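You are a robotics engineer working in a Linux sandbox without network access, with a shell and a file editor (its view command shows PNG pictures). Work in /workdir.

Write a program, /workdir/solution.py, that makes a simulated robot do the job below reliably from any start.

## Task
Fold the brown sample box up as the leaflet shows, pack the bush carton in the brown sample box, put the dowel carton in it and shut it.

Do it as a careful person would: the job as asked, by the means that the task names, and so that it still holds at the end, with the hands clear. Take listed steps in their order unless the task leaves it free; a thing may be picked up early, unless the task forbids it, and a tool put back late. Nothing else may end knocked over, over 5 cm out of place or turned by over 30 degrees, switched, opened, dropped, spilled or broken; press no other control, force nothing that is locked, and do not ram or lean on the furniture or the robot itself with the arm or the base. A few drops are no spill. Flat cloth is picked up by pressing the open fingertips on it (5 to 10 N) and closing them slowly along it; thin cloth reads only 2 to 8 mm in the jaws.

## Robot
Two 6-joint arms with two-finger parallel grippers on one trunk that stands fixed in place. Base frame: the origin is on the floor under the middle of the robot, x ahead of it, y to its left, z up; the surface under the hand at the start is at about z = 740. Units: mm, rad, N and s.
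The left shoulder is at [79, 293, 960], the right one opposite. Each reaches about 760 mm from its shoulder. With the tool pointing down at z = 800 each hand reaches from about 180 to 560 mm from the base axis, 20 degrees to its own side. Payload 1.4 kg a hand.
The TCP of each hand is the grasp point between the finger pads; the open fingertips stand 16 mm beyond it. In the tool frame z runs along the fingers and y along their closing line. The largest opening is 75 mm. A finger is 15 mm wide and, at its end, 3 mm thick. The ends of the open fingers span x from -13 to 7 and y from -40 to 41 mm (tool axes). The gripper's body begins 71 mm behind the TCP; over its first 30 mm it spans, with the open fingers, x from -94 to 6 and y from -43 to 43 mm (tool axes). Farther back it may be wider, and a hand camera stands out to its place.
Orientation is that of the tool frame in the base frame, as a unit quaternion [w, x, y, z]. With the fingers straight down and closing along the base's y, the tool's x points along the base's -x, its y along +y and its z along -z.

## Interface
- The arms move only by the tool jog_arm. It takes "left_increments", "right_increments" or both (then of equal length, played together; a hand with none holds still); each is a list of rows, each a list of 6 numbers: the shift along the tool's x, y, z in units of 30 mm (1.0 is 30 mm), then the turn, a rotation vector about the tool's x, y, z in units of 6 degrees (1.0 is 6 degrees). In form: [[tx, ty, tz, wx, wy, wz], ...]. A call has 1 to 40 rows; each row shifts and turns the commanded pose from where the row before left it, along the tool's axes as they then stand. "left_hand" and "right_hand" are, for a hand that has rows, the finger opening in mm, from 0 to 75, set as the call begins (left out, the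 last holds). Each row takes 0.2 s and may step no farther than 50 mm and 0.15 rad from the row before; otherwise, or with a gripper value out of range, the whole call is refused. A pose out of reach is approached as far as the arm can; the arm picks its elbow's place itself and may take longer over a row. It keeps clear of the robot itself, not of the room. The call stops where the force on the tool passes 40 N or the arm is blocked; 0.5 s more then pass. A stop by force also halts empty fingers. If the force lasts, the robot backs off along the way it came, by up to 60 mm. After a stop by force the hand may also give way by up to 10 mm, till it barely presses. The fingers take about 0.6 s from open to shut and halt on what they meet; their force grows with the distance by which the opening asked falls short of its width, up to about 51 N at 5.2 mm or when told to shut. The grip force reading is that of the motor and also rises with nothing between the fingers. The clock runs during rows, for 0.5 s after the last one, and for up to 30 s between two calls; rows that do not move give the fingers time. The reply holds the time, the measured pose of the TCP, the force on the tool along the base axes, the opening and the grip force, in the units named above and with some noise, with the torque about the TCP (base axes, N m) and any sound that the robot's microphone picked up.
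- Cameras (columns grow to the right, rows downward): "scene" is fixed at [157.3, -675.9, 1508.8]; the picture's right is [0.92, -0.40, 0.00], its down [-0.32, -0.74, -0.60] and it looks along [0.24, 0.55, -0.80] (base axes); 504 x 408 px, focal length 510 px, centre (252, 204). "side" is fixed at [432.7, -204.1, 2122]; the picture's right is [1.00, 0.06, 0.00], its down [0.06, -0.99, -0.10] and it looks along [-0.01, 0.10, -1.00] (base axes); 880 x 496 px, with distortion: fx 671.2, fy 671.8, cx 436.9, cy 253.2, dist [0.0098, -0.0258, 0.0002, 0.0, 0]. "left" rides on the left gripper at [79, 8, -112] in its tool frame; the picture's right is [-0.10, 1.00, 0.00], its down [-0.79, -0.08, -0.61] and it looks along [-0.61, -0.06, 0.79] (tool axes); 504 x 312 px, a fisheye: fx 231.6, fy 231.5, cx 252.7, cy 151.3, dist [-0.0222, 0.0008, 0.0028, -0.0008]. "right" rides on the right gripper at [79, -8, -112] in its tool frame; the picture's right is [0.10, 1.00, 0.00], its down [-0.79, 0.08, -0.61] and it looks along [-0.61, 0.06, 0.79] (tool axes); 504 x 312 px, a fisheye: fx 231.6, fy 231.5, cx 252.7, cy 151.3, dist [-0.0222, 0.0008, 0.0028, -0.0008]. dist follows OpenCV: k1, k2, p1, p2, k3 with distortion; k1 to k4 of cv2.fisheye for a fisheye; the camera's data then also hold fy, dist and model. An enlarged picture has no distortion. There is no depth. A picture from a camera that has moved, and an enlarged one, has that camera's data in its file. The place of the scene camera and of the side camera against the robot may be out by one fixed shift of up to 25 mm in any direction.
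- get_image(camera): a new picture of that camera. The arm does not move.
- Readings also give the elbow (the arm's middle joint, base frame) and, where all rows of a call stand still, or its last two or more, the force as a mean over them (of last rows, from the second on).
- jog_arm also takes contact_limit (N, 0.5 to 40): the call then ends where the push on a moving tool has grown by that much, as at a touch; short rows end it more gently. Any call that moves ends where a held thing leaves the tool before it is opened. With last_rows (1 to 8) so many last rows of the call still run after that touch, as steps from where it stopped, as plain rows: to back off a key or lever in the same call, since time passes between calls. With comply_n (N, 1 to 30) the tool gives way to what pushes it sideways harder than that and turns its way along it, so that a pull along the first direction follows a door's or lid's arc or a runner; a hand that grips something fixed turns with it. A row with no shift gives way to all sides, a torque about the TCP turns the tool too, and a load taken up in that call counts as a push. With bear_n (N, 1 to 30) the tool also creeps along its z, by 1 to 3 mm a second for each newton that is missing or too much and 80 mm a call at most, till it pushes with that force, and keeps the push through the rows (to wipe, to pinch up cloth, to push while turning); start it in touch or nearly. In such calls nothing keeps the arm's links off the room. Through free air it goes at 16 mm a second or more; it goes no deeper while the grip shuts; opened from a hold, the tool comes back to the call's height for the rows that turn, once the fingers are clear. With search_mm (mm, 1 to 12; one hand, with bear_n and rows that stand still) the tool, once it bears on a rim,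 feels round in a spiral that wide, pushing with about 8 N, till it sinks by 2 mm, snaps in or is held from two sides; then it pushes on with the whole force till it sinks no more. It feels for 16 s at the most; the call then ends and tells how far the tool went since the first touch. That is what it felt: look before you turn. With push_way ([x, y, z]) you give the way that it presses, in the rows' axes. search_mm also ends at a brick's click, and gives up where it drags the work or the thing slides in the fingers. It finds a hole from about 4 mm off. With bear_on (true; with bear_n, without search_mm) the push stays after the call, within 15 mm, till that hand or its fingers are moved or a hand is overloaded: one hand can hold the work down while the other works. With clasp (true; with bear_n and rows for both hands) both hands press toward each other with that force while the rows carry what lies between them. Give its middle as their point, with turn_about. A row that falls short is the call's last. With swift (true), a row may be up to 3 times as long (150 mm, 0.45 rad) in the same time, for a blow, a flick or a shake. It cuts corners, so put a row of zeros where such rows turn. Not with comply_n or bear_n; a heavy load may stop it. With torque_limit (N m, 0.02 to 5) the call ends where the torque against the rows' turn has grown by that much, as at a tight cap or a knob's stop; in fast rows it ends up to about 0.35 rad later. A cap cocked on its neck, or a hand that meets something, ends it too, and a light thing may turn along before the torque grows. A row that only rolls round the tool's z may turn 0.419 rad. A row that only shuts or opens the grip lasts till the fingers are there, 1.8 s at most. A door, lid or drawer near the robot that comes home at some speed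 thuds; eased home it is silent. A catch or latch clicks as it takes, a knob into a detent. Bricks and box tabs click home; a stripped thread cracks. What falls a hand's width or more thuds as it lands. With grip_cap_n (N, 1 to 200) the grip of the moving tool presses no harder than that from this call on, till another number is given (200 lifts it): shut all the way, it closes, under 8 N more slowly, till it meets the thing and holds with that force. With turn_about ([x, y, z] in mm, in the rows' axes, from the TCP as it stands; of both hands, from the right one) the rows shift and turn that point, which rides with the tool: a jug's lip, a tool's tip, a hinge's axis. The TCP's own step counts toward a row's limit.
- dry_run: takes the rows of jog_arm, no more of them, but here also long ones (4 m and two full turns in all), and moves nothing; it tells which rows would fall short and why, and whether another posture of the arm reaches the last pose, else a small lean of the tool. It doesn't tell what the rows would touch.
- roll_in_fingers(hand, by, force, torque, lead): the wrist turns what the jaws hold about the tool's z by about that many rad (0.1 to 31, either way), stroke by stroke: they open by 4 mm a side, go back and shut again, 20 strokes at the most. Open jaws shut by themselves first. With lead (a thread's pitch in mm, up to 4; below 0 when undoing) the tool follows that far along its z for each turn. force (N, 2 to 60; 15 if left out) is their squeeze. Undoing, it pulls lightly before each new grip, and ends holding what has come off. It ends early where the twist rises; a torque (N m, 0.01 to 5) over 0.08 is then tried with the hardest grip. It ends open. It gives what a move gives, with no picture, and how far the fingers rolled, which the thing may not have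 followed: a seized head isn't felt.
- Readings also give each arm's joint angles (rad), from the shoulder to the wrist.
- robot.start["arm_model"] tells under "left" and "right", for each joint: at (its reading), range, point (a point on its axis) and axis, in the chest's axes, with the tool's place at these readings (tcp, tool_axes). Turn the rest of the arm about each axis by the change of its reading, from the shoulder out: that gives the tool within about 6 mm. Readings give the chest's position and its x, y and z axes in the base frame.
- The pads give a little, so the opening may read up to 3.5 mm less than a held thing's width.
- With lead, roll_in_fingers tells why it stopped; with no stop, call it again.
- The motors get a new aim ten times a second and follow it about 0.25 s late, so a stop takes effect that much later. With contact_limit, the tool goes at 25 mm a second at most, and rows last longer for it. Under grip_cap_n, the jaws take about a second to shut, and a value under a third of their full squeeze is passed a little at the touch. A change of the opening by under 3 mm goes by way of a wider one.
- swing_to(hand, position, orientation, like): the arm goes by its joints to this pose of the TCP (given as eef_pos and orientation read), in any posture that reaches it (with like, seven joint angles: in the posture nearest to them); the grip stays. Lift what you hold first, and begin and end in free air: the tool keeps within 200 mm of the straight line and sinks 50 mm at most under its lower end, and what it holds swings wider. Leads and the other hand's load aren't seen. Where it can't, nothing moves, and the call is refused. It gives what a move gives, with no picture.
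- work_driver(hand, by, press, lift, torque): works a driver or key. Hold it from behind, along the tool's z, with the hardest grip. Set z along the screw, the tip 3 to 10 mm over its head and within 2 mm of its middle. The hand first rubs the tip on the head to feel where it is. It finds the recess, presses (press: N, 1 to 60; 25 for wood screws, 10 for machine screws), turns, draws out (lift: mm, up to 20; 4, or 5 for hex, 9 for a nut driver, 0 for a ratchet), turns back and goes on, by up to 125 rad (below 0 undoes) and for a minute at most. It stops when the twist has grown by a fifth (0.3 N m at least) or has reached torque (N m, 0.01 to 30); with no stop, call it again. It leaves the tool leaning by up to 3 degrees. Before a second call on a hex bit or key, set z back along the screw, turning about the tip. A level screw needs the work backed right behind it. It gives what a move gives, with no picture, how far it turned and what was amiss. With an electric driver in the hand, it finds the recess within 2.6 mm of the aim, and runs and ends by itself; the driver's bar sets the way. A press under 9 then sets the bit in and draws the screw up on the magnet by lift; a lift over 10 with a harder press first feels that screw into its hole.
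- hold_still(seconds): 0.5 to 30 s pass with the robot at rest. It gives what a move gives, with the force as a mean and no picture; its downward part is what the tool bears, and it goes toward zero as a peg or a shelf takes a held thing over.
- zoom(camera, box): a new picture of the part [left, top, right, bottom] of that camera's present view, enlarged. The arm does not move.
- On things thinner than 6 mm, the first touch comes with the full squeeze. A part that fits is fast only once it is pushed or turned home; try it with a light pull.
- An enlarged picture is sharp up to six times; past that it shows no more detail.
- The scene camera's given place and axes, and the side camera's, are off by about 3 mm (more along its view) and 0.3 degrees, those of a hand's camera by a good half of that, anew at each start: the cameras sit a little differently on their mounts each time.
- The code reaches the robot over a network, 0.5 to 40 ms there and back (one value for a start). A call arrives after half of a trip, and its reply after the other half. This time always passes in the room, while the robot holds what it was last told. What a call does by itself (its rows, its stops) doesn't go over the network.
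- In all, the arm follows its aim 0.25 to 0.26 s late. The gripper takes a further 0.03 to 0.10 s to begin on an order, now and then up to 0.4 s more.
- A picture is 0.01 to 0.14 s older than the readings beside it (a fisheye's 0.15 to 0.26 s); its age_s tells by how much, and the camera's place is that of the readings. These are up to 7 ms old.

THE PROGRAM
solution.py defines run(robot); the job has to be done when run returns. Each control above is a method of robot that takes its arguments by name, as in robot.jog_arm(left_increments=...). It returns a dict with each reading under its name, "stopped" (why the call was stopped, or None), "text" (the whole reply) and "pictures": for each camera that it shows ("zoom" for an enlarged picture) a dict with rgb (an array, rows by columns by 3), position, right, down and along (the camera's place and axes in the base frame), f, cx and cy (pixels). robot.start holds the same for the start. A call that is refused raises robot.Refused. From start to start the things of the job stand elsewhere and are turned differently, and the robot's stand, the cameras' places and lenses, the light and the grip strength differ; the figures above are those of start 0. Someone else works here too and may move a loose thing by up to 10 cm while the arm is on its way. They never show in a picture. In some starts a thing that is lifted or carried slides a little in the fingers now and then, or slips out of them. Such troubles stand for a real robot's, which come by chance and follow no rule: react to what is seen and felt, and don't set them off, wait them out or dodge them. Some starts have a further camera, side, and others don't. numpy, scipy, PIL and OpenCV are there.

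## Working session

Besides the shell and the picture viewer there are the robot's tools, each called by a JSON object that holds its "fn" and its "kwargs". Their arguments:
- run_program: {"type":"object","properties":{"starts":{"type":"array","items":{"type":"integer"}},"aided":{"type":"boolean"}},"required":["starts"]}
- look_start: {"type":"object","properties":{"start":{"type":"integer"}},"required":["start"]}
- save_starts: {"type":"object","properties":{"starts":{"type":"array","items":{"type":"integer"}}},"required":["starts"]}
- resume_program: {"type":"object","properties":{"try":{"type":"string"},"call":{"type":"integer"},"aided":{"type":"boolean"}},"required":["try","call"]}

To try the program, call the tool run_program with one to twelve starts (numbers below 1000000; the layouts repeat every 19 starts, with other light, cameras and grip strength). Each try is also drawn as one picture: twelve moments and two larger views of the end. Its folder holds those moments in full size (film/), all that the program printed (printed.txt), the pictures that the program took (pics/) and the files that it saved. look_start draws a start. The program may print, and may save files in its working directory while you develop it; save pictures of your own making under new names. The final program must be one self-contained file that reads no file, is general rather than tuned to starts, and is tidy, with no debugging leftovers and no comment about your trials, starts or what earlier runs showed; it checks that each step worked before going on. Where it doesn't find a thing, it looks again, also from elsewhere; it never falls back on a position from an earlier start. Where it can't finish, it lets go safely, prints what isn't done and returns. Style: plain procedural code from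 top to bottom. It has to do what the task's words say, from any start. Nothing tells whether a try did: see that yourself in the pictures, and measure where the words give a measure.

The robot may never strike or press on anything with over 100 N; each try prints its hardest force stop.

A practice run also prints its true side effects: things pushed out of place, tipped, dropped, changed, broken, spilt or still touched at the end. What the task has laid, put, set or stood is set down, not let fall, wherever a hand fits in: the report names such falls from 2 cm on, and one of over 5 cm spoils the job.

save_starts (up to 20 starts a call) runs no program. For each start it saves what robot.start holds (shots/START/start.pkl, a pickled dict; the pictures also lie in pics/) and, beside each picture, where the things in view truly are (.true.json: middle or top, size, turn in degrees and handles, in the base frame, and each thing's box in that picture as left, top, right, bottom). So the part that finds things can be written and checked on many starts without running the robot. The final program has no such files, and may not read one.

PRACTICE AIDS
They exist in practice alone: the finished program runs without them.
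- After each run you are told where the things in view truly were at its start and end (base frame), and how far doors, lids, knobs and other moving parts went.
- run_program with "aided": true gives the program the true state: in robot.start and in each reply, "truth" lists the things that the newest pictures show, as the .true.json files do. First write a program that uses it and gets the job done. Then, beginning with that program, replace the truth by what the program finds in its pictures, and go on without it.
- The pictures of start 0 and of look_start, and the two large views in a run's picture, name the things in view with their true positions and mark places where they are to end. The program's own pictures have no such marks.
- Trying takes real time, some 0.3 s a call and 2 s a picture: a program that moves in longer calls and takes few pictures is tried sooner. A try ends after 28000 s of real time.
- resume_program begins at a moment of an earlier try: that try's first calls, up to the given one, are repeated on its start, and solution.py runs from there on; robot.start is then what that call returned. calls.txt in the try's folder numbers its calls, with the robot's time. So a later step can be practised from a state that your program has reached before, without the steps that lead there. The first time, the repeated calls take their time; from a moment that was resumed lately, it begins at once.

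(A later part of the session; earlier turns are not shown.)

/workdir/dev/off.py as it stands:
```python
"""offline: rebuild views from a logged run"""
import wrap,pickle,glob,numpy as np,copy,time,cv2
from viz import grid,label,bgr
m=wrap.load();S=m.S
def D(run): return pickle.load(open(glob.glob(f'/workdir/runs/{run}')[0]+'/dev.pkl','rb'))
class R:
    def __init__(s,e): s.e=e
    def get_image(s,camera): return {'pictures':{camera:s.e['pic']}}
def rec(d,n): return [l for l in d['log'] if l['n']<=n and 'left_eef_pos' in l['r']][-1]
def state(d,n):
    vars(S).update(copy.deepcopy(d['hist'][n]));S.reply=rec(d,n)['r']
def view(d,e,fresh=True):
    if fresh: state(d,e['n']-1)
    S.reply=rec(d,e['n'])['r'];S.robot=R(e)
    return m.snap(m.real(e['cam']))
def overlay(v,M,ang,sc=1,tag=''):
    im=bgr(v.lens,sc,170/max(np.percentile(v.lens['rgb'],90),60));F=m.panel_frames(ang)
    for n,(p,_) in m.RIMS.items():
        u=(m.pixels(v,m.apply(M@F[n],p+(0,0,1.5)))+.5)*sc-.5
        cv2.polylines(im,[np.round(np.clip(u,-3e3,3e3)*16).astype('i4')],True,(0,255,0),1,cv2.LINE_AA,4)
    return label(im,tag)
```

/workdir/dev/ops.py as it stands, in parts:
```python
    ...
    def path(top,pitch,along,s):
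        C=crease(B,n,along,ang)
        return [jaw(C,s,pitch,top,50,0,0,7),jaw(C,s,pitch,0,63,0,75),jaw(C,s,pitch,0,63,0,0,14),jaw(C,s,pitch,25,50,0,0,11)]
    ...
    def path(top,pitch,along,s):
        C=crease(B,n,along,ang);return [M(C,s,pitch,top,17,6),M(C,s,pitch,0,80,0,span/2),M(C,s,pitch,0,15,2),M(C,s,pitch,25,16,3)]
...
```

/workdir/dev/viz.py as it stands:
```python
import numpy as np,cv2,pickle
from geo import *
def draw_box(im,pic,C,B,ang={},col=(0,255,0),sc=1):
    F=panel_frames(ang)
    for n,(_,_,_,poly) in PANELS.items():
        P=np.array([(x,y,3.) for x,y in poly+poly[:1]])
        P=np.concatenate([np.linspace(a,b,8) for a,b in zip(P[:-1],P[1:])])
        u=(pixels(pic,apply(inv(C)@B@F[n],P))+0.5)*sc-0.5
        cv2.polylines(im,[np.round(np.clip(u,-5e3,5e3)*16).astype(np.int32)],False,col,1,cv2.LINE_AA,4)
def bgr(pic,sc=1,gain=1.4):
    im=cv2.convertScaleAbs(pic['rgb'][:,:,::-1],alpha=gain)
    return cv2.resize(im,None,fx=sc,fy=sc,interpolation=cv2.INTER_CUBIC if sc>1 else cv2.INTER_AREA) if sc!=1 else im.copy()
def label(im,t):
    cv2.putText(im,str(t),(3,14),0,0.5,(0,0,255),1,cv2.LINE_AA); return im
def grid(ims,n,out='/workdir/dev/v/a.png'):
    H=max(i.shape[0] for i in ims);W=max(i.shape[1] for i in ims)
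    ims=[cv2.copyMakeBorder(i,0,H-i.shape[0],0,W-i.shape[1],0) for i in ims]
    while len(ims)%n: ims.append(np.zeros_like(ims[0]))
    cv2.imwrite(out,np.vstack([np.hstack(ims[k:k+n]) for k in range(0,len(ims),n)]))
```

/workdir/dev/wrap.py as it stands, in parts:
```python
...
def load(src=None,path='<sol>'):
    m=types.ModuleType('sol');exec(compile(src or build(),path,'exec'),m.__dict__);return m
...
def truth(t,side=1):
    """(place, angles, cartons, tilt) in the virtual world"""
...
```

{"fn": "run_program", "kwargs": {"starts": [10,11,12,15], "aided": true}}

```text
start 10: the program ran to its end; ended at 1356 s after 808 calls; force stops 0; side effects: none; picture: runs/070_start10/film.png
truly, at the start (base frame, mm): brown sample box middle [472.0, -40.0, 741.0], turned -177.0 degrees; bush carton middle [472.0, 281.0, 748.0], turned -159.0 degrees; brown sample box inside top [472.0, -42.0, 743.0], turned -177.0 degrees; dowel carton middle [574.0, 402.0, 748.0], turned -167.0 degrees; brown sample box right lid wing middle [374.0, -252.0, 741.0], turned to 0.0 degrees (shut 90.0, open 0.0); brown sample box lid flap middle [487.0, -338.0, 741.0], turned to 0.0 degrees (shut 90.0, open 0.0); brown sample box lid middle [482.0, -244.0, 741.0], turned to 0.0 degrees (shut 90.0, open 0.0); brown sample box right back ear middle [358.0, -149.0, 741.0], turned to 0.0 degrees (shut 90.0, open 0.0); brown sample box back wall middle [477.0, -145.0, 741.0], turned to -0.0 degrees (shut 90.0, open 0.0); brown sample box left lid wing middle [590.0, -241.0, 741.0], turned to 0.0 degrees (shut 90.0, open 0.0); brown sample box right side middle [353.0, -46.0, 741.0], turned to -0.0 degrees (shut 90.0, open 0.0)
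truly, at the end (base frame, mm): brown sample box middle [377.0, 1.0, 741.0], turned 177.0 degrees; bush carton middle [408.0, -7.0, 751.0], turned 87.0 degrees; brown sample box inside top [377.0, -1.0, 743.0], turned 177.0 degrees; dowel carton middle [339.0, -3.0, 751.0], turned 86.0 degrees; brown sample box wall top middle [382.0, 74.0, 797.0], turned to 77.1 degrees (shut 90.0, open 0.0); brown sample box front wall middle [382.0, 77.0, 769.0], turned to 89.7 degrees (shut 90.0, open 0.0); brown sample box inner wall middle [381.0, 71.0, 771.0], turned to 103.1 degrees (shut 90.0, open 0.0); brown sample box lid flap middle [381.0, 67.0, 767.0], turned to 85.3 degrees (shut 90.0, open 0.0); brown sample box right front ear middle [319.0, 78.0, 769.0], turned to 89.6 degrees (shut 90.0, open 0.0); brown sample box left front ear middle [444.0, 70.0, 769.0], turned to 89.6 degrees (shut 90.0, open 0.0); brown sample box lid middle [377.0, -5.0, 793.0], turned to 93.3 degrees (shut 90.0, open 0.0); brown sample box right lid wing middle [290.0, 3.0, 772.0], turned to 89.0 degrees (shut 90.0, open 0.0); brown sample box right side middle [286.0, 6.0, 769.0], turned to 89.6 degrees (shut 90.0, open 0.0); brown sample box left lid wing middle [465.0, -8.0, 772.0], turned to 88.1 degrees (shut 90.0, open 0.0); brown sample box left side middle [469.0, -5.0, 769.0], turned to 89.6 degrees (shut 90.0, open 0.0); brown sample box back wall middle [373.0, -76.0, 769.0], turned to 89.3 degrees (shut 90.0, open 0.0)
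truly, parts that move: brown sample box right lid wing turns from 90 (shut) to 0 (open) degrees: 0 at the start, 0 to 149.6 on the way, 89 at the end; brown sample box lid flap turns from 90 (shut) to 0 (open) degrees: 0 at the start, 0 to 115.5 on the way, 85.3 at the end; brown sample box lid turns from 90 (shut) to 0 (open) degrees: 0 at the start, -1.6 to 93.3 on the way, 93.3 at the end; brown sample box right back ear turns from 90 (shut) to 0 (open) degrees: 0 at the start, -1.1 to 150.7 on the way, 89.6 at the end; brown sample box back wall turns from 90 (shut) to 0 (open) degrees: -0 at the start, -0.7 to 90.4 on the way, 89.3 at the end; brown sample box left lid wing turns from 90 (shut) to 0 (open) degrees: 0 at the start, 0 to 148.6 on the way, 88.1 at the end; brown sample box right side turns from 90 (shut) to 0 (open) degrees: -0 at the start, -0 to 134.8 on the way, 89.6 at the end; brown sample box right front ear turns from 90 (shut) to 0 (open) degrees: -0 at the start, -1.1 to 136.1 on the way, 89.6 at the end
== find_blank True call 12 t9 [472 -40 183]
== park_cartons True call 20 t23 [472 -40 183]
== lay_out_blank True call 50 t64 [347 -38 181]
== fold_sides True call 205 t313 [405 -26 173]
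  [320] ['fold', 'fold_ear'] stopped in row 22 (left hand): the held thing left the tool; the commanded pose is now the measured one
== fold_ears True call 328 t546 [377 -27 177]
  [408] ['attempt', 'roll_front'] heard: click, click
== fold_front True call 415 t726 [374 -27 177]
  [447] ['attempt', 'lift'] stopped in row 4 (right hand): the arm was blocked (hand on something outside); the commanded pose is now the measured one
lift: stopped in row 4 (right hand): the arm was blocked (hand on something outside); the commanded pose is now the measured one
  [674] ['attempt', 'lift'] stopped in row 2 (right hand): the held thing left the tool; the commanded pose is now the measured one
  [676] ['attempt', 'lift'] stopped in row 2 (right hand): the held thing left the tool; the commanded pose is now the measured one
  [704] ['raise_panel', 'attempt'] stopped in row 1 (right hand): the held thing left the tool; the commanded pose is now the measured one
== crease_lid True call 714 t1183 [378 -15 177]
== raise_back True call 732 t1219 [379 -15 177]
== pack_bush True call 746 t1238 [380 -15 177]
== pack_dowel True call 760 t1259 [380 -15 177]
  [788] ['attempt', 'tuck_lid'] stopped in row 4 (left hand): the held thing left the tool; the commanded pose is now the measured one
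== shut_box True call 808 t1356 [377   1 177]
wall 1042 near side:90 far side:90 near front ear:90 far front ear:90 front:90 top:77 inner:103 back:89 lid:93 near wing:89 far wing:88 flap:85

start 11: the program ran to its end; ended at 1320 s after 781 calls; force stops 0; side effects: none; picture: runs/070_start11/film.png
truly, at the start (base frame, mm): brown sample box middle [403.0, -283.0, 741.0], turned -168.0 degrees; bush carton middle [516.0, 273.0, 748.0], turned 172.0 degrees; brown sample box inside top [403.0, -284.0, 743.0], turned -168.0 degrees; dowel carton middle [452.0, 110.0, 748.0], turned 70.0 degrees; brown sample box right front ear middle [266.0, -207.0, 741.0], turned to -0.0 degrees (shut 90.0, open 0.0); brown sample box front wall middle [382.0, -181.0, 741.0], turned to -0.0 degrees (shut 90.0, open 0.0); brown sample box right side middle [286.0, -307.0, 741.0], turned to -0.0 degrees (shut 90.0, open 0.0); brown sample box wall top middle [375.0, -150.0, 741.0], turned to -0.0 degrees (shut 90.0, open 0.0); brown sample box inner wall middle [369.0, -121.0, 741.0], turned to -0.0 degrees (shut 90.0, open 0.0); brown sample box right back ear middle [308.0, -408.0, 741.0], turned to 0.0 degrees (shut 90.0, open 0.0); brown sample box back wall middle [424.0, -385.0, 741.0], turned to -0.0 degrees (shut 90.0, open 0.0); brown sample box left front ear middle [499.0, -158.0, 741.0], turned to -0.0 degrees (shut 90.0, open 0.0); brown sample box left side middle [520.0, -258.0, 741.0], turned to -0.0 degrees (shut 90.0, open 0.0); brown sample box left back ear middle [541.0, -359.0, 741.0], turned to 0.0 degrees (shut 90.0, open 0.0); brown sample box right lid wing middle [340.0, -507.0, 741.0], turned to 0.0 degrees (shut 90.0,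 open 0.0); box leaflet middle [669.0, -179.0, 873.0], turned -91.0 degrees
truly, at the end (base frame, mm): brown sample box middle [375.0, -10.0, 741.0], turned 178.0 degrees; bush carton middle [410.0, -17.0, 751.0], turned 88.0 degrees; brown sample box inside top [375.0, -11.0, 743.0], turned 178.0 degrees; dowel carton middle [340.0, -12.0, 751.0], turned -92.0 degrees; brown sample box wall top middle [377.0, 64.0, 797.0], turned to 75.7 degrees (shut 90.0, open 0.0); brown sample box front wall middle [378.0, 67.0, 769.0], turned to 89.7 degrees (shut 90.0, open 0.0); brown sample box inner wall middle [377.0, 60.0, 771.0], turned to 104.4 degrees (shut 90.0, open 0.0); brown sample box lid flap middle [377.0, 56.0, 767.0], turned to 84.9 degrees (shut 90.0, open 0.0); brown sample box right front ear middle [315.0, 66.0, 769.0], turned to 89.6 degrees (shut 90.0, open 0.0); brown sample box left front ear middle [440.0, 61.0, 769.0], turned to 89.6 degrees (shut 90.0, open 0.0); brown sample box lid middle [375.0, -16.0, 793.0], turned to 93.8 degrees (shut 90.0, open 0.0); brown sample box right lid wing middle [288.0, -11.0, 772.0], turned to 90.3 degrees (shut 90.0, open 0.0); brown sample box right side middle [283.0, -7.0, 769.0], turned to 89.6 degrees (shut 90.0, open 0.0); brown sample box left lid wing middle [462.0, -17.0, 772.0], turned to 88.1 degrees (shut 90.0, open 0.0); brown sample box left side middle [466.0, -13.0, 769.0], turned to 89.6 degrees (shut 90.0, open 0.0); brown sample box back wall middle [372.0, -87.0, 769.0], turned to 88.6 degrees (shut 90.0, open 0.0)
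truly, parts that move: brown sample box right front ear turns from 90 (shut) to 0 (open) degrees: -0 at the start, -3.3 to 137.6 on the way, 89.6 at the end; brown sample box front wall turns from 90 (shut) to 0 (open) degrees: -0 at the start, -2.2 to 91.5 on the way, 89.7 at the end; brown sample box right side turns from 90 (shut) to 0 (open) degrees: -0 at the start, -0 to 136.2 on the way, 89.6 at the end; brown sample box wall top turns from 90 (shut) to 0 (open) degrees: -0 at the start, -3.4 to 79.5 on the way, 75.7 at the end; brown sample box inner wall turns from 90 (shut) to 0 (open) degrees: -0 at the start, -0 to 123.1 on the way, 104.4 at the end; brown sample box right back ear turns from 90 (shut) to 0 (open) degrees: 0 at the start, -3.3 to 151.8 on the way, 89.6 at the end; brown sample box back wall turns from 90 (shut) to 0 (open) degrees: -0 at the start, -1 to 90.4 on the way, 88.6 at the end; brown sample box left front ear turns from 90 (shut) to 0 (open) degrees: -0 at the start, -12.6 to 136.9 on the way, 89.6 at the end
== find_blank True call 12 t8 [ 403 -283  192]
== park_cartons True call 30 t37 [ 403 -283  192]
== lay_out_blank True call 60 t83 [332 -48 179]
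== fold_sides True call 195 t299 [387 -20 175]
  [227] ['fold', 'fold_ear'] stopped in row 26 (right hand): the held thing left the tool; the commanded pose is now the measured one
  [311] ['fold', 'fold_ear'] stopped in row 18 (left hand): the held thing left the tool; the commanded pose is now the measured one
== fold_ears True call 319 t539 [369 -22 176]
  [371] ['attempt', 'roll_front'] heard: click, click
== fold_front True call 378 t665 [374 -27 177]
  [609] ['attempt', 'lift'] stopped in row 2 (right hand): the held thing left the tool; the commanded pose is now the measured one
  [669] ['attempt', 'lift'] stopped in row 2 (right hand): the held thing left the tool; the commanded pose is now the measured one
== crease_lid True call 676 t1115 [375 -33 178]
== raise_back True call 694 t1152 [377 -33 179]
== pack_bush True call 708 t1171 [377 -33 178]
== pack_dowel True call 722 t1191 [377 -33 178]
  [750] ['attempt', 'tuck_lid'] stopped in row 5 (left hand): the held thing left the tool; the commanded pose is now the measured one
== shut_box True call 781 t1320 [375 -10 178]
wall 1011 near side:90 far side:90 near front ear:90 far front ear:90 front:90 top:76 inner:104 back:89 lid:94 near wing:90 far wing:88 flap:85

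start 12: the program ran to its end; ended at 1408 s after 879 calls; force stops 0; side effects: none; picture: runs/070_start12/film.png
truly, at the start (base frame, mm): brown sample box middle [443.0, -142.0, 741.0], turned -163.0 degrees; bush carton middle [572.0, 167.0, 748.0], turned 171.0 degrees; brown sample box inside top [444.0, -144.0, 743.0], turned -163.0 degrees; dowel carton middle [322.0, 197.0, 748.0], turned -34.0 degrees; brown sample box right side middle [329.0, -177.0, 741.0], turned to -0.0 degrees (shut 90.0, open 0.0); brown sample box right back ear middle [359.0, -275.0, 741.0], turned to 0.0 degrees (shut 90.0, open 0.0); brown sample box right front ear middle [300.0, -79.0, 741.0], turned to -0.0 degrees (shut 90.0, open 0.0); brown sample box back wall middle [474.0, -242.0, 741.0], turned to -0.0 degrees (shut 90.0, open 0.0); brown sample box front wall middle [413.0, -42.0, 741.0], turned to -0.0 degrees (shut 90.0, open 0.0); brown sample box wall top middle [404.0, -13.0, 741.0], turned to -0.0 degrees (shut 90.0, open 0.0); brown sample box inner wall middle [395.0, 16.0, 741.0], turned to -0.0 degrees (shut 90.0, open 0.0); brown sample box left side middle [557.0, -107.0, 741.0], turned to -0.0 degrees (shut 90.0, open 0.0); brown sample box right lid wing middle [400.0, -371.0, 741.0], turned to 0.0 degrees (shut 90.0, open 0.0); brown sample box lid middle [503.0, -336.0, 741.0], turned to 0.0 degrees (shut 90.0, open 0.0); brown sample box left back ear middle [587.0, -205.0, 741.0], turned to 0.0 degrees (shut 90.0, open 0.0); brown sample box left front ear middle [527.0, -9.0, 741.0], turned to -0.0 degrees (shut 90.0, open 0.0)
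truly, at the end (base frame, mm): brown sample box middle [370.0, 2.0, 741.0], turned 176.0 degrees; bush carton middle [405.0, -7.0, 751.0], turned 86.0 degrees; brown sample box inside top [370.0, 0.0, 743.0], turned 176.0 degrees; dowel carton middle [335.0, 1.0, 751.0], turned -94.0 degrees; brown sample box wall top middle [375.0, 75.0, 797.0], turned to 76.7 degrees (shut 90.0, open 0.0); brown sample box front wall middle [375.0, 78.0, 769.0], turned to 89.7 degrees (shut 90.0, open 0.0); brown sample box inner wall middle [375.0, 72.0, 771.0], turned to 103.6 degrees (shut 90.0, open 0.0); brown sample box lid flap middle [375.0, 68.0, 767.0], turned to 85.1 degrees (shut 90.0, open 0.0); brown sample box right front ear middle [313.0, 79.0, 769.0], turned to 89.6 degrees (shut 90.0, open 0.0); brown sample box left front ear middle [437.0, 70.0, 769.0], turned to 89.6 degrees (shut 90.0, open 0.0); brown sample box lid middle [369.0, -4.0, 793.0], turned to 93.5 degrees (shut 90.0, open 0.0); brown sample box right lid wing middle [284.0, 4.0, 772.0], turned to 92.9 degrees (shut 90.0, open 0.0); brown sample box left lid wing middle [457.0, -8.0, 772.0], turned to 88.1 degrees (shut 90.0, open 0.0); brown sample box right side middle [278.0, 8.0, 769.0], turned to 89.6 degrees (shut 90.0, open 0.0); brown sample box left side middle [461.0, -5.0, 769.0], turned to 89.6 degrees (shut 90.0, open 0.0); brown sample box back wall middle [364.0, -75.0, 769.0], turned to 89.0 degrees (shut 90.0, open 0.0)
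truly, parts that move: brown sample box right side turns from 90 (shut) to 0 (open) degrees: -0 at the start, -0 to 139.1 on the way, 89.6 at the end; brown sample box right back ear turns from 90 (shut) to 0 (open) degrees: 0 at the start, -6.7 to 150.9 on the way, 89.6 at the end; brown sample box right front ear turns from 90 (shut) to 0 (open) degrees: -0 at the start, -6.5 to 137.1 on the way, 89.6 at the end; brown sample box back wall turns from 90 (shut) to 0 (open) degrees: -0 at the start, -1.3 to 90.4 on the way, 89 at the end; brown sample box front wall turns from 90 (shut) to 0 (open) degrees: -0 at the start, -0.7 to 91.6 on the way, 89.7 at the end; brown sample box wall top turns from 90 (shut) to 0 (open) degrees: -0 at the start, -0.7 to 80.1 on the way, 76.7 at the end; brown sample box inner wall turns from 90 (shut) to 0 (open) degrees: -0 at the start, -0 to 123.5 on the way, 103.6 at the end; brown sample box left side turns from 90 (shut) to 0 (open) degrees: -0 at the start, -0 to 141.8 on the way, 89.6 at the end
and cannot reach its goal
== park_cartons True call 42 t47 [ 443 -142  197]
== lay_out_blank True call 72 t87 [338 -43 181]
== fold_sides True call 207 t300 [400 -25 175]
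  [225] ['attempt', 'fold'] stopped in row 1 (right hand): the held thing left the tool; the commanded pose is now the measured one
  [240] ['fold', 'fold_ear'] stopped in row 5 (right hand): the held thing left the tool; the commanded pose is now the measured one
  [322] ['fold', 'fold_ear'] stopped in row 4 (left hand): the held thing left the tool; the commanded pose is now the measured one
== fold_ears True call 330 t536 [363 -24 177]
  [353] ['attempt', 'roll_front'] heard: click, click
== fold_front True call 360 t601 [363 -24 177]
  [373] ['attempt', 'lift'] stopped in row 4 (right hand): the arm was blocked (hand on something outside); the commanded pose is now the measured one
lift: stopped in row 4 (right hand): the arm was blocked (hand on something outside); the commanded pose is now the measured one
  [475] ['raise_panel', 'attempt'] right hand out of reach, approached as far as the arm can: row 1 (row 1: the arm can't take that pose from this posture; short by 0.0 mm and 0.087 rad)
  [576] ['attempt', 'flatten'] stopped in row 1 (right hand): the held thing left the tool; the commanded pose is now the measured one
  [699] ['attempt', 'lift'] stopped in row 2 (right hand): the held thing left the tool; the commanded pose is now the measured one
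  [701] ['attempt', 'lift'] stopped in row 2 (right hand): the held thing left the tool; the commanded pose is now the measured one
  [760] ['raise_panel', 'attempt'] stopped in row 1 (right hand): the held thing left the tool; the commanded pose is now the measured one
  [763] ['attempt', 'lift'] stopped in row 2 (right hand): the held thing left the tool; the commanded pose is now the measured one
  [779] ['attempt', 'lift'] stopped in row 2 (right hand): the held thing left the tool; the commanded pose is now the measured one
== crease_lid True call 785 t1236 [369 -21 176]
== raise_back True call 803 t1273 [370 -21 177]
== pack_bush True call 817 t1291 [370 -21 177]
== pack_dowel True call 831 t1310 [370 -21 177]
  [859] ['attempt', 'tuck_lid'] stopped in row 4 (left hand): the held thing left the tool; the commanded pose is now the measured one
== shut_box True call 879 t1408 [370   2 176]
wall 1064 near side:90 far side:90 near front ear:90 far front ear:90 front:90 top:77 inner:104 back:89 lid:94 near wing:93 far wing:88 flap:85

start 15: the program ran to its end; ended at 1292 s after 817 calls; force stops 0; side effects: none; picture: runs/070_start15/film.png
truly, at the start (base frame, mm): brown sample box middle [425.0, -182.0, 741.0], turned -12.0 degrees; bush carton middle [401.0, 164.0, 748.0], turned 53.0 degrees; brown sample box inside top [425.0, -181.0, 743.0], turned -12.0 degrees; dowel carton middle [608.0, 138.0, 748.0], turned -26.0 degrees; brown sample box left side middle [308.0, -158.0, 741.0], turned to -0.0 degrees (shut 90.0, open 0.0); brown sample box left front ear middle [287.0, -258.0, 741.0], turned to -0.0 degrees (shut 90.0, open 0.0); brown sample box left back ear middle [330.0, -57.0, 741.0], turned to 0.0 degrees (shut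 90.0, open 0.0); brown sample box front wall middle [403.0, -284.0, 741.0], turned to -0.0 degrees (shut 90.0, open 0.0); brown sample box wall top middle [397.0, -314.0, 741.0], turned to -0.0 degrees (shut 90.0, open 0.0); brown sample box back wall middle [446.0, -80.0, 741.0], turned to -0.0 degrees (shut 90.0, open 0.0); brown sample box inner wall middle [391.0, -344.0, 741.0], turned to -0.0 degrees (shut 90.0, open 0.0); brown sample box left lid wing middle [362.0, 42.0, 741.0], turned to 0.0 degrees (shut 90.0, open 0.0); brown sample box right side middle [541.0, -207.0, 741.0], turned to -0.0 degrees (shut 90.0, open 0.0); brown sample box lid middle [467.0, 17.0, 741.0], turned to 0.0 degrees (shut 90.0, open 0.0); brown sample box right front ear middle [520.0, -307.0, 741.0], turned to -0.0 degrees (shut 90.0, open 0.0); brown sample box right back ear middle [562.0, -107.0, 741.0], turned to 0.0 degrees (shut 90.0, open 0.0)
truly, at the end (base frame, mm): brown sample box middle [382.0, 38.0, 741.0], turned 3.0 degrees; bush carton middle [311.0, -250.0, 748.0], turned 0.0 degrees; brown sample box inside top [382.0, 39.0, 743.0], turned 3.0 degrees; dowel carton middle [423.0, -440.0, 748.0], turned -180.0 degrees; brown sample box lid flap middle [372.0, 271.0, 890.0], turned to 41.1 degrees (shut 90.0, open 0.0); brown sample box left lid wing middle [288.0, 197.0, 840.0], turned to 89.2 degrees (shut 90.0, open 0.0); brown sample box lid middle [374.0, 212.0, 822.0], turned to 0.2 degrees (shut 90.0, open 0.0); brown sample box left front ear middle [323.0, -38.0, 770.0], turned to 89.6 degrees (shut 90.0, open 0.0); brown sample box wall top middle [385.0, -36.0, 797.0], turned to 77.3 degrees (shut 90.0, open 0.0); brown sample box front wall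 middle [385.0, -39.0, 769.0], turned to 89.6 degrees (shut 90.0, open 0.0); brown sample box inner wall middle [385.0, -32.0, 771.0], turned to 101.8 degrees (shut 90.0, open 0.0); brown sample box right lid wing middle [462.0, 205.0, 840.0], turned to 88.0 degrees (shut 90.0, open 0.0); brown sample box right front ear middle [448.0, -33.0, 770.0], turned to 89.6 degrees (shut 90.0, open 0.0); brown sample box left side middle [290.0, 34.0, 769.0], turned to 88.8 degrees (shut 90.0, open 0.0); brown sample box back wall middle [378.0, 136.0, 759.0], turned to 39.3 degrees (shut 90.0, open 0.0); brown sample box left back ear middle [316.0, 108.0, 770.0], turned to 89.3 degrees (shut 90.0, open 0.0)
truly, parts that move: brown sample box left side turns from 90 (shut) to 0 (open) degrees: -0 at the start, -0 to 135.8 on the way, 88.8 at the end; brown sample box left front ear turns from 90 (shut) to 0 (open) degrees: -0 at the start, -2.6 to 135.4 on the way, 89.6 at the end; brown sample box left back ear turns from 90 (shut) to 0 (open) degrees: 0 at the start, -2.6 to 152 on the way, 89.3 at the end; brown sample box front wall turns from 90 (shut) to 0 (open) degrees: -0 at the start, -1.1 to 90.8 on the way, 89.6 at the end; brown sample box wall top turns from 90 (shut) to 0 (open) degrees: -0 at the start, -0.5 to 80.5 on the way, 77.3 at the end; brown sample box back wall turns from 90 (shut) to 0 (open) degrees: -0 at the start, -1.3 to 86.1 on the way, 39.3 at the end; brown sample box inner wall turns from 90 (shut) to 0 (open) degrees: -0 at the start, -0.1 to 123.7 on the way, 101.8 at the end; brown sample box left lid wing turns from 90 (shut) to 0 (open) degrees: 0 at the start, 0 to 150.3 on the way, 89.2 at the end
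== find_blank True call 12 t9 [425 182 192]
== park_cartons True call 59 t87 [425 179 192]
== lay_out_blank True call 89 t128 [348 -25 180]
  [203] ['attempt', 'bend'] stopped in row 11 (left hand): the held thing left the tool; the commanded pose is now the measured one
== fold_sides True call 238 t363 [401 -24 176]
  [257] ['fold', 'fold_ear'] stopped in row 3 (left hand): the held thing left the tool; the commanded pose is now the measured one
  [271] ['fold', 'fold_ear'] stopped in row 5 (left hand): the held thing left the tool; the commanded pose is now the measured one
  [339] ['fold', 'fold_ear'] stopped in row 4 (right hand): the held thing left the tool; the commanded pose is now the measured one
  [353] ['fold', 'fold_ear'] stopped in row 17 (right hand): the held thing left the tool; the commanded pose is now the measured one
== fold_ears True call 361 t600 [370 -23 175]
  [386] ['attempt', 'roll_front'] heard: click, click
== fold_front True call 393 t669 [371 -22 175]
== crease_lid True call 727 t1173 [381 -37 177]
== raise_back True call 745 t1209 [382 -38 178]
== pack_bush False call 817 t1292 [382 -38 178]
wall 983 near side:89 far front ear:90 near front ear:90 near back ear:89 front:90 top:77 inner:102 back:39 lid:0 far wing:88 near wing:89 flap:41
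```

View /workdir/runs/070_start10/film.png

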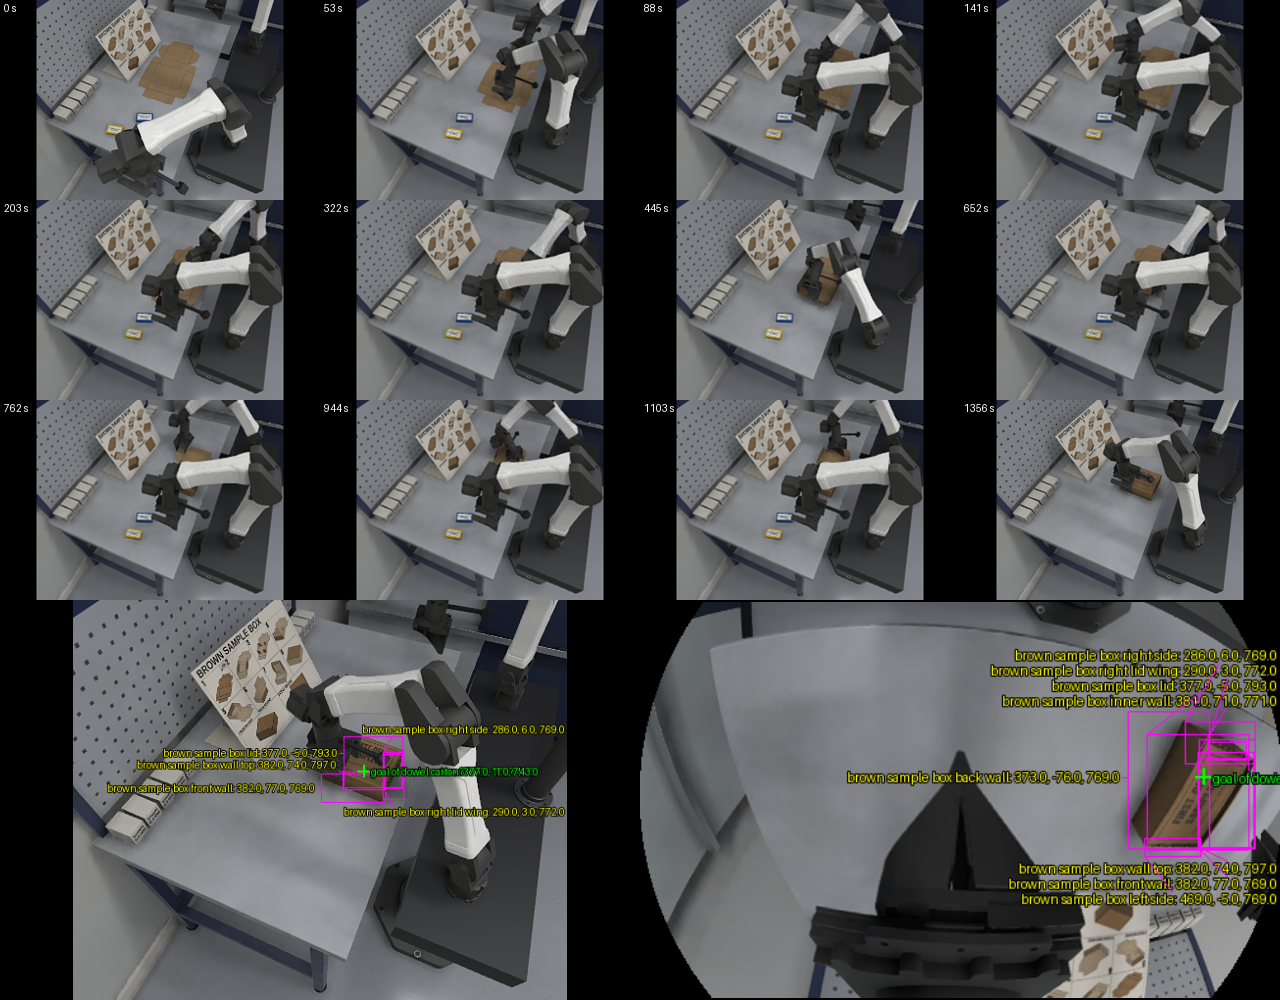

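```bash
cd /workdir/dev; tail -22 ../runs/070_start15/notes.txt | cut -c1-150; python3 tr.py 070_start15 745 765 | cut -c1-150; head -12 ../runs/070_start15/notes.txt
```

```text
574 t972 look r  [382 -16 177]  d[-2.8 -0.5  0.2] nbear 93/89 flap 31/35 
586 t988 look r  [383 -18 177]  d[-1.9 -0.8 -0.1] nbear 93/89 flap 31/35 
600 t1006 look r  [382 -20 177]  d[-2.5 -0.3  0.3] nbear 93/89 flap 32/36 
615 t1025 look r  [381 -21 177]  d[-3.  -0.1  0.5] nbear 93/89 flap 34/38 
629 t1043 look r  [382 -24 177]  d[-1.3 -1.5  0.1] nbear 93/88 flap 34/38 
641 t1060 look r  [380 -25 178]  d[-3.1 -0.3  0.3] nbear 93/88 flap 34/38 
656 t1080 look r  [380 -27 178]  d[-2.5 -0.4  0.3] nbear 93/88 flap 36/40 
671 t1100 look r  [380 -28 178]  d[-2.8 -0.8  0.3] nbear 93/88 flap 37/40 
684 t1117 look r  [380 -32 178]  d[-2.5 -1.9  0.1] nbear 93/88 flap 37/40 
697 t1134 look r  [379 -33 178]  d[-3.5 -0.   0.3] nbear 93/88 flap 37/40 
712 t1153 look r  [379 -36 178]  d[-3.  -0.8  0.3] nbear 93/88 flap 37/41 
727 t1173 look r  [379 -37 178]  d[-2.9 -0.3  0.3] nbear 93/88 flap 38/42 
730 t1177 look l  [380 -40 177]  d[-1.3 -3.6 -0.1] nbear 93/88 back 1/nan 
745 t1209 look l  [382 -39 177]  d[ 0.5 -1.  -0.8] back 40/nan 
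747 t1214 carton bush l True [311 443 180] [-2.8  4.1  0.3]
756 t1224 carton bush l True [310 251 180] [-0.6 -0.9  0.2]
765 t1234 carton bush l True [310 250 180] [-0.6 -1.1  0.3]
774 t1244 carton bush l True [311 250 180] [-0.6 -1.5  0.5]
783 t1254 carton bush l True [308 250 179] [-2.9 -0.  -0.6]
792 t1263 carton bush l True [311 249 180] [-1.  -0.6  0.1]
801 t1273 carton bush l True [311 250 180] [-0.7  0.1  0.4]
810 t1283 carton bush l True [309 250 179] [-1.2 -0.2 -0.7]
746 travel l [  97 -437   75][ 101 -512   75] w75 G0 F3  [382 -38 178]  
748 pick l [  94 -440    2][  99 -515    2] w75 G0 F4    
749 pick l [  98 -453    3][ 101 -500    2] w47 G47 F1    
750 pick l [  99 -452   26][ 102 -499   26] w47 G47 F3    
751 travel l [  88 -261   43][  90 -308   43] w47 G47 F3    
752 set_down l [  86 -261    3][  89 -308    3] w47 G47 F1    
753 set_down l [  88 -253    4][  91 -316    4] w62 G0 F2    
754 set_down l [  88 -252   88][  91 -314   88] w62 G0 F4    
755 travel l [  85 -246   78][  90 -321   78] w75 G0 F1    
757 pick l [  85 -248    1][  89 -323    1] w75 G0 F3    
758 pick l [  89 -262    1][  92 -309    1] w48 G47 F1    
759 pick l [  88 -262   27][  91 -309   27] w48 G46 F7    
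760 travel l [  89 -261   42][  92 -308   42] w48 G46 F3    
761 set_down l [  87 -260    3][  89 -308    3] w48 G47 F2    
762 set_down l [  88 -254    4][  91 -316    4] w62 G0 F3    
763 set_down l [  88 -253   88][  91 -316   88] w62 G0 F3    
764 travel l [  85 -247   77][  89 -322   77] w75 G0 F1    
14 t13 carton bush r True [ 402 -162  127] [0.6 1.7 0.2]
24 t28 carton bush l True [289 -25  89] [ 2.4 -7.3 -1.1]
33 t44 carton dowel r True [ 608 -141   26] [ 0.1 -3.4 -0.2]
42 t59 carton dowel r True [ 474 -179   26] [-1.  -1.8  0. ]
52 t76 carton dowel l True [289 -24  88] [ 2.7 -7.2 -1.5]
62 t91 look r  [426 177 192]  d[ 1.3 -1.5  0.1]  
71 t112 look r  [348 -24 180]  d[-0.3  0.9 -0.2]  
92 t138 look r  [344 -21 180]  d[-3.9  3.8  0.7] fside 0/0 
108 t161 look r  [345 -21 181]  d[-1.3  4.1  1.3] fside 18/20 
126 t186 look r  [347 -22 181]  d[-2.9  4.2  0.9] fside 34/36 
136 t210 look r  [352 -24 182]  d[-2.8  0.1  0.2] fside 85/84 
146 t224 look r  [387 -24 175]  d[-4.   0.5 -0.1]  
```

```bash
cd /workdir/dev; python3 tr.py 070_start10 761 808 | cut -c1-150; tail -6 ../runs/070_start10/notes.txt;  tail -6 ../runs/070_start11/notes.txt
```

```text
761 travel r [ 77 370 174] w0 G43 F2  [380 -15 177]  
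762 travel l [  0 -74 133][  -1 -147  114] w75 G0 F2    
764 travel r [ -1 302 130] w0 G44 F5    
765 travel l [ -2 -50  95][ -2 -95  95] w45 G0 F5    
766 pinch_front l [ -2 -49  34][ -2 -94  34] w45 G0 F2    
767 fingers l [ -2 -68  33][ -2 -77  33] w9 G34 F1    
768 swing_lid r [ -1  59 170] w0 G44 F3 back:90 lid:9   
769 swing_lid l [  0 -48  35][  0 -78  35] w30 G0 F2    
770 swing_lid l [ -2 -59  74][ -2 -79  51] w30 G0 F2    
771 swing_lid r [  0  -2 121] w0 G44 F3 lid:50   
772 swing_lid l [  0 -98 188][   0 -139  169] w45 G0 F5 r [ -2   6 113] w0 G43 F1 lid:52   
773 travel l [  0 -98 188][   0 -139  169] w45 G0 F1    
775 tuck_lid l [  0 -24 182][  0 -64 163] w45 G0 F7    
776 tuck_lid l [  0 -25 156][  0 -66 138] w45 G0 F2 flap:53   
777 travel r [ -2  70 147] w0 G44 F4    
778 travel r [ -1 100  93] w0 G44 F5    
779 stand_behind r [-2 85 19] w0 G44 F1    
780 stand_behind r [ 4 82 -4] w0 G44 F14    
781 fold l [  0 -26 147][  0 -67 128] w45 G0 F4 back:85 lid:60 flap:61   
782 fold l [ -1 -19 136][ -1 -60 117] w45 G1 F3 lid:63 flap:75 [381 -19 177]  
783 fold l [ -1 -16 128][ -1 -57 109] w45 G2 F5 lid:65 flap:88   
784 fold l [ -1 -11 121][ -1 -52 101] w45 G1 F5 flap:102   
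785 fold l [ -1  -9 108][ -1 -49  88] w45 G1 F4 lid:67 flap:112   
786 fold l [ -1  -8 102][ -1 -48  82] w45 G1 F4 lid:69 flap:116   
787 fold l [ -1 -12  91][ -1 -53  71] w45 G3 F3 lid:74 flap:114   
788 tuck_lid l [  0 -31  74][  1 -74  60] w45 G0 F2 back:90 lid:82 flap:96 [379 -15 177]  stopped in row 4 (left hand): the held thing left the tool; 
789 tuck_lid l [  4 -48  60][  4 -93  58] w44 G0 F6 r [ 4 81 -4] w0 G43 F17 lid:88 flap:92 [377   1 177]  
790 tuck_lid l [  4 -45  54][  3 -89  58] w45 G0 F8 lid:92 flap:88   
791 tuck_lid    
792 lift_off r [ 5 79 60] w0 G44 F3    
793 tuck_lid l [  2 -43  61][  2 -87  66] w45 G0 F2    
794 tuck_lid l [  2 -42 124][  2 -87 128] w45 G0 F2    
795 travel r [ 76 361 175] w0 G44 F5    
796 travel l [  2 -74 131][   2 -146  113] w75 G0 F3    
798 travel l [  0 -56 128] w0 G43 F3    
799 hold_down l [  4 -56  52] w0 G44 F8    
800 press_home    
801 lift_off l [  1 -55 120] w0 G44 F3    
802 travel l [  2 -74 126] w0 G44 F6    
803 hold_down l [  3 -72  57] w0 G44 F19 flap:86   
804 press_home lid:93   
805 lift_off l [  1 -74 125] w0 G44 F2    
806 travel r [ 74 388 174] w0 G44 F2    
807 travel l [  0 -75 134][   0 -147  115] w74 G0 F5    
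754 t1252 look l  [379 -15 177]  d[-1.2  0.2 -0.3] nbear 94/89 
760 t1259 carton dowel l True [340 -22 266] [-2.2 -2.6 -0.6]
763 t1264 look l  [379 -14 177]  d[-1.7  0.9 -0. ] nbear 94/89 back 38/nan lid 1/-0 
774 t1284 look l  [376 -15 177]  d[-4.7  0.3 -0.5] nbear 94/90 top 80/75 lid 51/52 flap 47/47 
797 t1325 look l  [374   2 177]  d[-3.7  1.2  0.1] top 80/75 back 90/90 lid 88/93 
808 t1356 look l  [371   3 177]  d[-6.8  2.2  0.8] back 90/89 lid 87/93 flap 90/85 
722 t1191 carton dowel l True [341 -42 268] [-2.2 -7.1 -0.5]
725 t1196 look l  [380 -36 179]  d[ 2.3 -2.5  0.2] back 37/nan lid 3/0 
736 t1217 look l  [377 -38 178]  d[-0.5 -3.4 -0.4] top 80/74 inne 100/105 lid 52/52 flap 40/40 
759 t1258 look l  [372 -11 179]  d[-2.6 -0.7  0.4] top 80/74 inne 100/105 back 91/90 lid 87/93 
770 t1289 look l  [374  -5 179]  d[-0.3  4.4  1.2] top 80/76 inne 100/104 back 94/89 lid 85/93 flap 90/85 
781 t1320 look l  [376  -7 179]  d[1.7 3.1 0.7] top 80/76 inne 100/104 back 92/89 lid 87/94 flap 90/85 
```

```bash
cd /workdir/dev; cat > /tmp/top.py <<'E'
import sys;sys.path.insert(0,'/workdir/dev')
from off import *
d=D(sys.argv[1]);n0=int(sys.argv[2]);last=None
for l in d['log']:
    t=l['r'].get('truth')
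    if not t: continue
    a=wrap.truth(t)[1]
    if l['n']>=n0 and 'top' in a:
        v=np.array([a.get('front',0),a['top'],a.get('inner',0)])
        if last is None or abs(v[1]-last[1])>.15:
            last=v;print(l['n'],l['r'].get('time_s'),[f for f in l['stack'] if f not in('move','play','wait','attempt')][-1],v, l['r'].get('left_width'),l['r'].get('left_gripper_force'))
E
python3 /tmp/top.py 070_start10 404; python3 /tmp/top.py 070_start11 680
```

```text
404 700.7 roll_front [ 90.2  64.1 115.6] 9.5 12.6
405 702.5 roll_front [ 90.5  71.5 108.6] 10.0 16.7
407 705.5 roll_front [ 89.9  73.2 107. ] 9.2 11.4
408 708.4 roll_front [89.6 80.1 99.1] 16.2 0.0
410 715.5 roll_front [89.6 79.4 99.7] 59.5 0.1
520 904.0 bend [ 0.  79.2 99.9] 74.5 0.1
617 1055.0 lift [89.6 79.   0. ] 74.5 0.1
725 1202.5 push_back_up [ 90.   78.  102.3] 9.2 12.0
727 1213.4 push_back_up [ 89.7  77.8 102.5] 9.2 12.4
728 1214.3 fingers [ 89.6  76.5 102.5] 45.2 0.1
769 1275.9 swing_lid [ 89.7  75.4 103.6] 30.0 0.5
771 1280.8 swing_lid [ 89.7  75.2 103.8] 29.8 0.1
803 1342.9 hold_down [ 89.8  77.1 103.2] 0.0 43.8
680 1122.0 travel [ 89.6  79.  100.1] 74.6 0.0
687 1135.9 push_back_up [ 90.   78.1 102.3] 9.3 12.3
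689 1147.0 push_back_up [ 89.7  77.6 102.6] 9.1 11.8
690 1147.9 fingers [ 89.6  76.4 102.6] 45.1 0.1
729 1201.9 fingers [ 89.8  76.2 104. ] 8.8 36.0
731 1208.6 swing_lid [ 89.7  75.1 103.9] 29.8 0.1
733 1213.5 swing_lid [ 89.7  74.4 104.6] 29.8 0.1
765 1276.0 hold_down [ 89.8  75.8 104.5] 0.0 45.2
```

```bash
cd /workdir/dev; cat > /tmp/clk.py <<'E'
import sys;sys.path.insert(0,'/workdir/dev')
from off import *
for run in sorted(glob.glob('/workdir/runs/06[4-9]*/dev.pkl')+glob.glob('/workdir/runs/07*/dev.pkl')):
    d=pickle.load(open(run,'rb'));out=[];prev=False
    for l in d['log']:
        if 'roll_front' not in l['stack']:
            if prev: out.append('\n   ')
            prev=False;continue
        prev=True
        t=l['r'].get('truth')
        if not t: continue
        side=d['hist'].get(l['n'],{}).get('side',1);h='left' if side>0 else 'right'
        a=wrap.truth(t)[1]
        if a.get('top',0)>20 or a.get('inner',0)>100: out.append(f"{a.get('top',0):.0f}/{a.get('inner',0):.0f}w{l['r'][h+'_width']:.0f}"+'*'*l['r']['text'].count('click'))
    if out: print(run[14:25],' '.join(out).rstrip())
E
python3 /tmp/clk.py
```

```text
064_start7/ 
    7/100w8
064_start9/ 
    12/109w16 12/112w7 23/114w7 26/115w7 27/114w7 30/115w7 31/111w7 32/112w7 30/116w15 28/118w6 28/119w6 30/119w6 31/115w6 31/121w6 32/115w6 32/116w6 30/116w16 28/119w60 
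    21/91w50 22/96w50 35/80w21 26/104w35 27/102w28 30/129w30 20/115w2 21/112w8 22/115w8 20/114w6 20/117w6 20/113w7 21/117w6 21/116w7 20/113w16 22/113w8 22/115w7 22/113w8 22/116w7 21/112w8 21/116w7 21/116w7 20/114w16 21/113w7 22/115w7 22/113w7 22/116w7 21/112w7 22/117w7 22/116w7 20/113w16 19/104w60
065_start15 
    3/109w20 11/105w34 10/115w21 11/116w30 23/119w19 21/121w28 48/124w11 54/122w10 60/119w9 61/119w9 61/119w10 68/112w10 68/112w10 71/109w9 80/100w16** 79/100w60 79/100w60 79/100w60
065_start7/ 
065_start9/ 6/112w22 11/112w34 20/117w22 18/121w31 45/125w12 52/123w10 60/120w9 60/119w9 61/119w10 68/112w10 68/112w9 70/110w9 79/100w16** 79/101w60 79/101w60 78/101w60
066_start6/ 14/103w42 15/117w21 15/118w33 32/119w20 27/121w30 57/122w8 58/122w8 59/121w8 62/117w9 60/119w9 69/111w10 69/111w10 71/109w9 80/99w16** 80/99w16 81/98w60 81/98w60 81/98w60
066_start8/ 12/101w43 15/104w43 16/117w21 15/119w33 32/120w19 27/122w30 55/124w8 57/121w9 61/119w9 65/115w10 65/114w9 73/107w10 73/107w9 74/106w9 80/99w16** 80/99w16 79/100w60 79/100w60 79/100w60
070_start10 
    
    10/115w20 18/115w34 32/118w21 30/119w28 54/125w8 57/121w9 60/119w9 64/116w9 64/116w10 72/109w10 72/109w10 73/107w9 80/99w16** 80/99w16 79/100w60 79/100w60 79/100w60
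070_start11 
    5/120w15 14/120w35 34/120w19 29/120w30 56/123w8 58/121w9 60/119w9 65/115w9 65/115w9 72/109w10 72/109w9 74/106w9 80/100w16** 80/100w16 80/100w60 80/100w60 80/100w60
070_start12 13/112w43 27/116w23 25/118w34 55/124w8 58/121w9 60/119w9 65/115w9 65/115w9 73/107w10 73/107w9 75/105w9 80/99w16** 80/99w16 80/99w60 80/99w60 80/99w60
070_start15 13/102w43 11/117w21 15/119w34 33/119w20 28/120w30 55/124w8 58/121w9 60/119w9 65/115w9 65/115w9 72/108w10 72/108w9 74/106w9 80/99w16** 80/99w16 80/99w60 80/99w60 80/99w60
```

```bash
cd /workdir/dev; python3 tr.py 070_start15 545 600 | cut -c1-130; for s in 10 11 12; do grep -o "t[0-9]* look.*flap [0-9]*/[0-9]*" ../runs/070_start$s/notes.txt | sed 's/ look.*flap//' | tr '\n' ' '; echo; done
```

```text
545 lift r [ 34 327   0][ 34 271   3] w56 G0 F7  [385 -18 177]  
546 lift r [ 34 328   0][ 34 272   2] w56 G0 F19    
547 fingers r [ 34 327   1][ 34 277   2] w50 G12 F17    
548 lift r [ 34 325   1][ 34 275   2] w50 G12 F21    
549 lift r [ 34 322   6][ 34 275   2] w47 G13 F24 flap:9   
550 lift r [ 34 320  13][ 34 274   3] w47 G12 F22 flap:17   
551 lift r [ 34 315  21][ 34 273   3] w46 G9 F21 flap:28   
552 lift r [ 33 310  26][ 33 273   4] w42 G5 F16 flap:35 [385 -15 177]  
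553 lift r [ 34 304  31][ 33 273   4] w42 G18 F15 flap:44   
554 lift    
555 lift r [ 33 324  53][ 34 273   5] w70 G0 F6 flap:20   
556 lift r [ 35 326  79][ 35 255  78] w70 G0 F5    
557 travel r [ 35 357  88][ 35 282  88] w75 G0 F2    
559 travel r [ 32 326  79][ 32 272  79] w54 G0 F1    
560 lift r [ 33 324   8][ 33 270  11] w54 G0 F1    
561 lift r [ 35 326   0][ 35 272   3] w54 G0 F10    
562 lift r [ 35 327   0][ 34 274   2] w54 G0 F17    
563 fingers r [ 35 325   0][ 34 278   2] w47 G8 F16    
564 lift r [ 34 323   1][ 34 276   2] w47 G8 F21    
565 lift r [ 34 320   5][ 34 276   2] w44 G8 F21 flap:28   
566 lift r [ 34 317  12][ 34 276   3] w41 G18 F21 flap:37   
567 lift r [ 35 313  19][ 34 275   3] w41 G16 F22 flap:48   
568 lift r [ 35 309  24][ 34 274   3] w40 G14 F16 flap:57   
569 lift r [ 35 305  29][ 34 274   3] w40 G5 F14 flap:66   
570 lift    
571 lift r [ 35 326  53][ 35 275   5] w70 G0 F5 flap:35   
572 lift r [ 37 325  79][ 37 255  79] w70 G0 F5    
573 travel r [ 36 356  88][ 36 281  88] w75 G0 F1    
575 travel r [ 33 320  79][ 33 271  79] w49 G0 F1    
576 lift r [ 33 319   8][ 33 270  11] w49 G0 F2    
577 lift r [ 36 320   1][ 36 271   4] w49 G0 F7    
578 lift r [ 36 321   0][ 36 272   2] w49 G0 F18    
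579 fingers r [ 36 319   0][ 36 277   2] w42 G6 F16 flap:37 [385 -18 177]  
580 lift r [ 36 317   1][ 36 276   2] w41 G2 F22 flap:39   
581 lift r [ 36 311   4][ 36 273   2] w38 G0 F22 flap:50   
582 lift r [ 36 306   9][ 36 272   2] w34 G0 F21 flap:62   
583 lift r [ 36 341  22][ 36 274   3] w70 G0 F7 flap:35   
584 lift r [ 35 325  78][ 35 255  78] w70 G0 F6    
585 travel r [ 36 356  87][ 36 281  87] w75 G0 F1    
587 travel r [ 43 319  78][ 43 270  78] w49 G0 F1    
588 lift r [ 41 319  10][ 41 270  13] w49 G0 F1    
589 lift r [ 40 321   2][ 40 272   6] w49 G0 F7    
590 lift r [ 39 321   1][ 39 273   3] w49 G0 F18    
591 fingers r [ 39 318   1][ 39 278   3] w41 G0 F17 flap:37 [384 -20 177]  
592 fingers r [ 39 318   1][ 39 280   3] w38 G3 F17    
593 fingers r [ 40 315   1][ 39 281   3] w35 G4 F17 flap:42   
594 lift r [ 39 314   1][ 39 279   2] w35 G2 F20 flap:44   
595 lift r [ 39 308   4][ 39 277   3] w32 G0 F22 flap:54   
596 lift r [ 40 303   9][ 39 275   3] w28 G0 F20 flap:67   
597 lift r [ 40 343  23][ 40 276   5] w69 G0 F5 flap:36   
598 lift r [ 43 327  80][ 44 258  79] w70 G0 F2    
599 travel r [ 33 356  89][ 33 281  89] w74 G0 F3    
t1036 2/1 t1060 19/20 t1082 32/34 t1098 31/34 t1118 34/36 t1138 34/37 t1156 35/37 t1183 46/48 t1284 47/47 t1356 90/85 
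t922 18/20 t945 32/34 t962 33/35 t982 34/36 t1001 35/37 t1018 35/37 t1037 35/38 t1056 36/38 t1076 36/39 t1095 38/40 t1115 38/40 t1217 40/40 t1289 90/85 t1320 90/85 
t1052 17/20 t1076 32/35 t1093 33/35 t1112 34/36 t1135 35/38 t1153 36/39 t1172 37/39 t1191 38/40 t1215 38/40 t1236 38/41 t1335 39/40 t1408 90/85 
```

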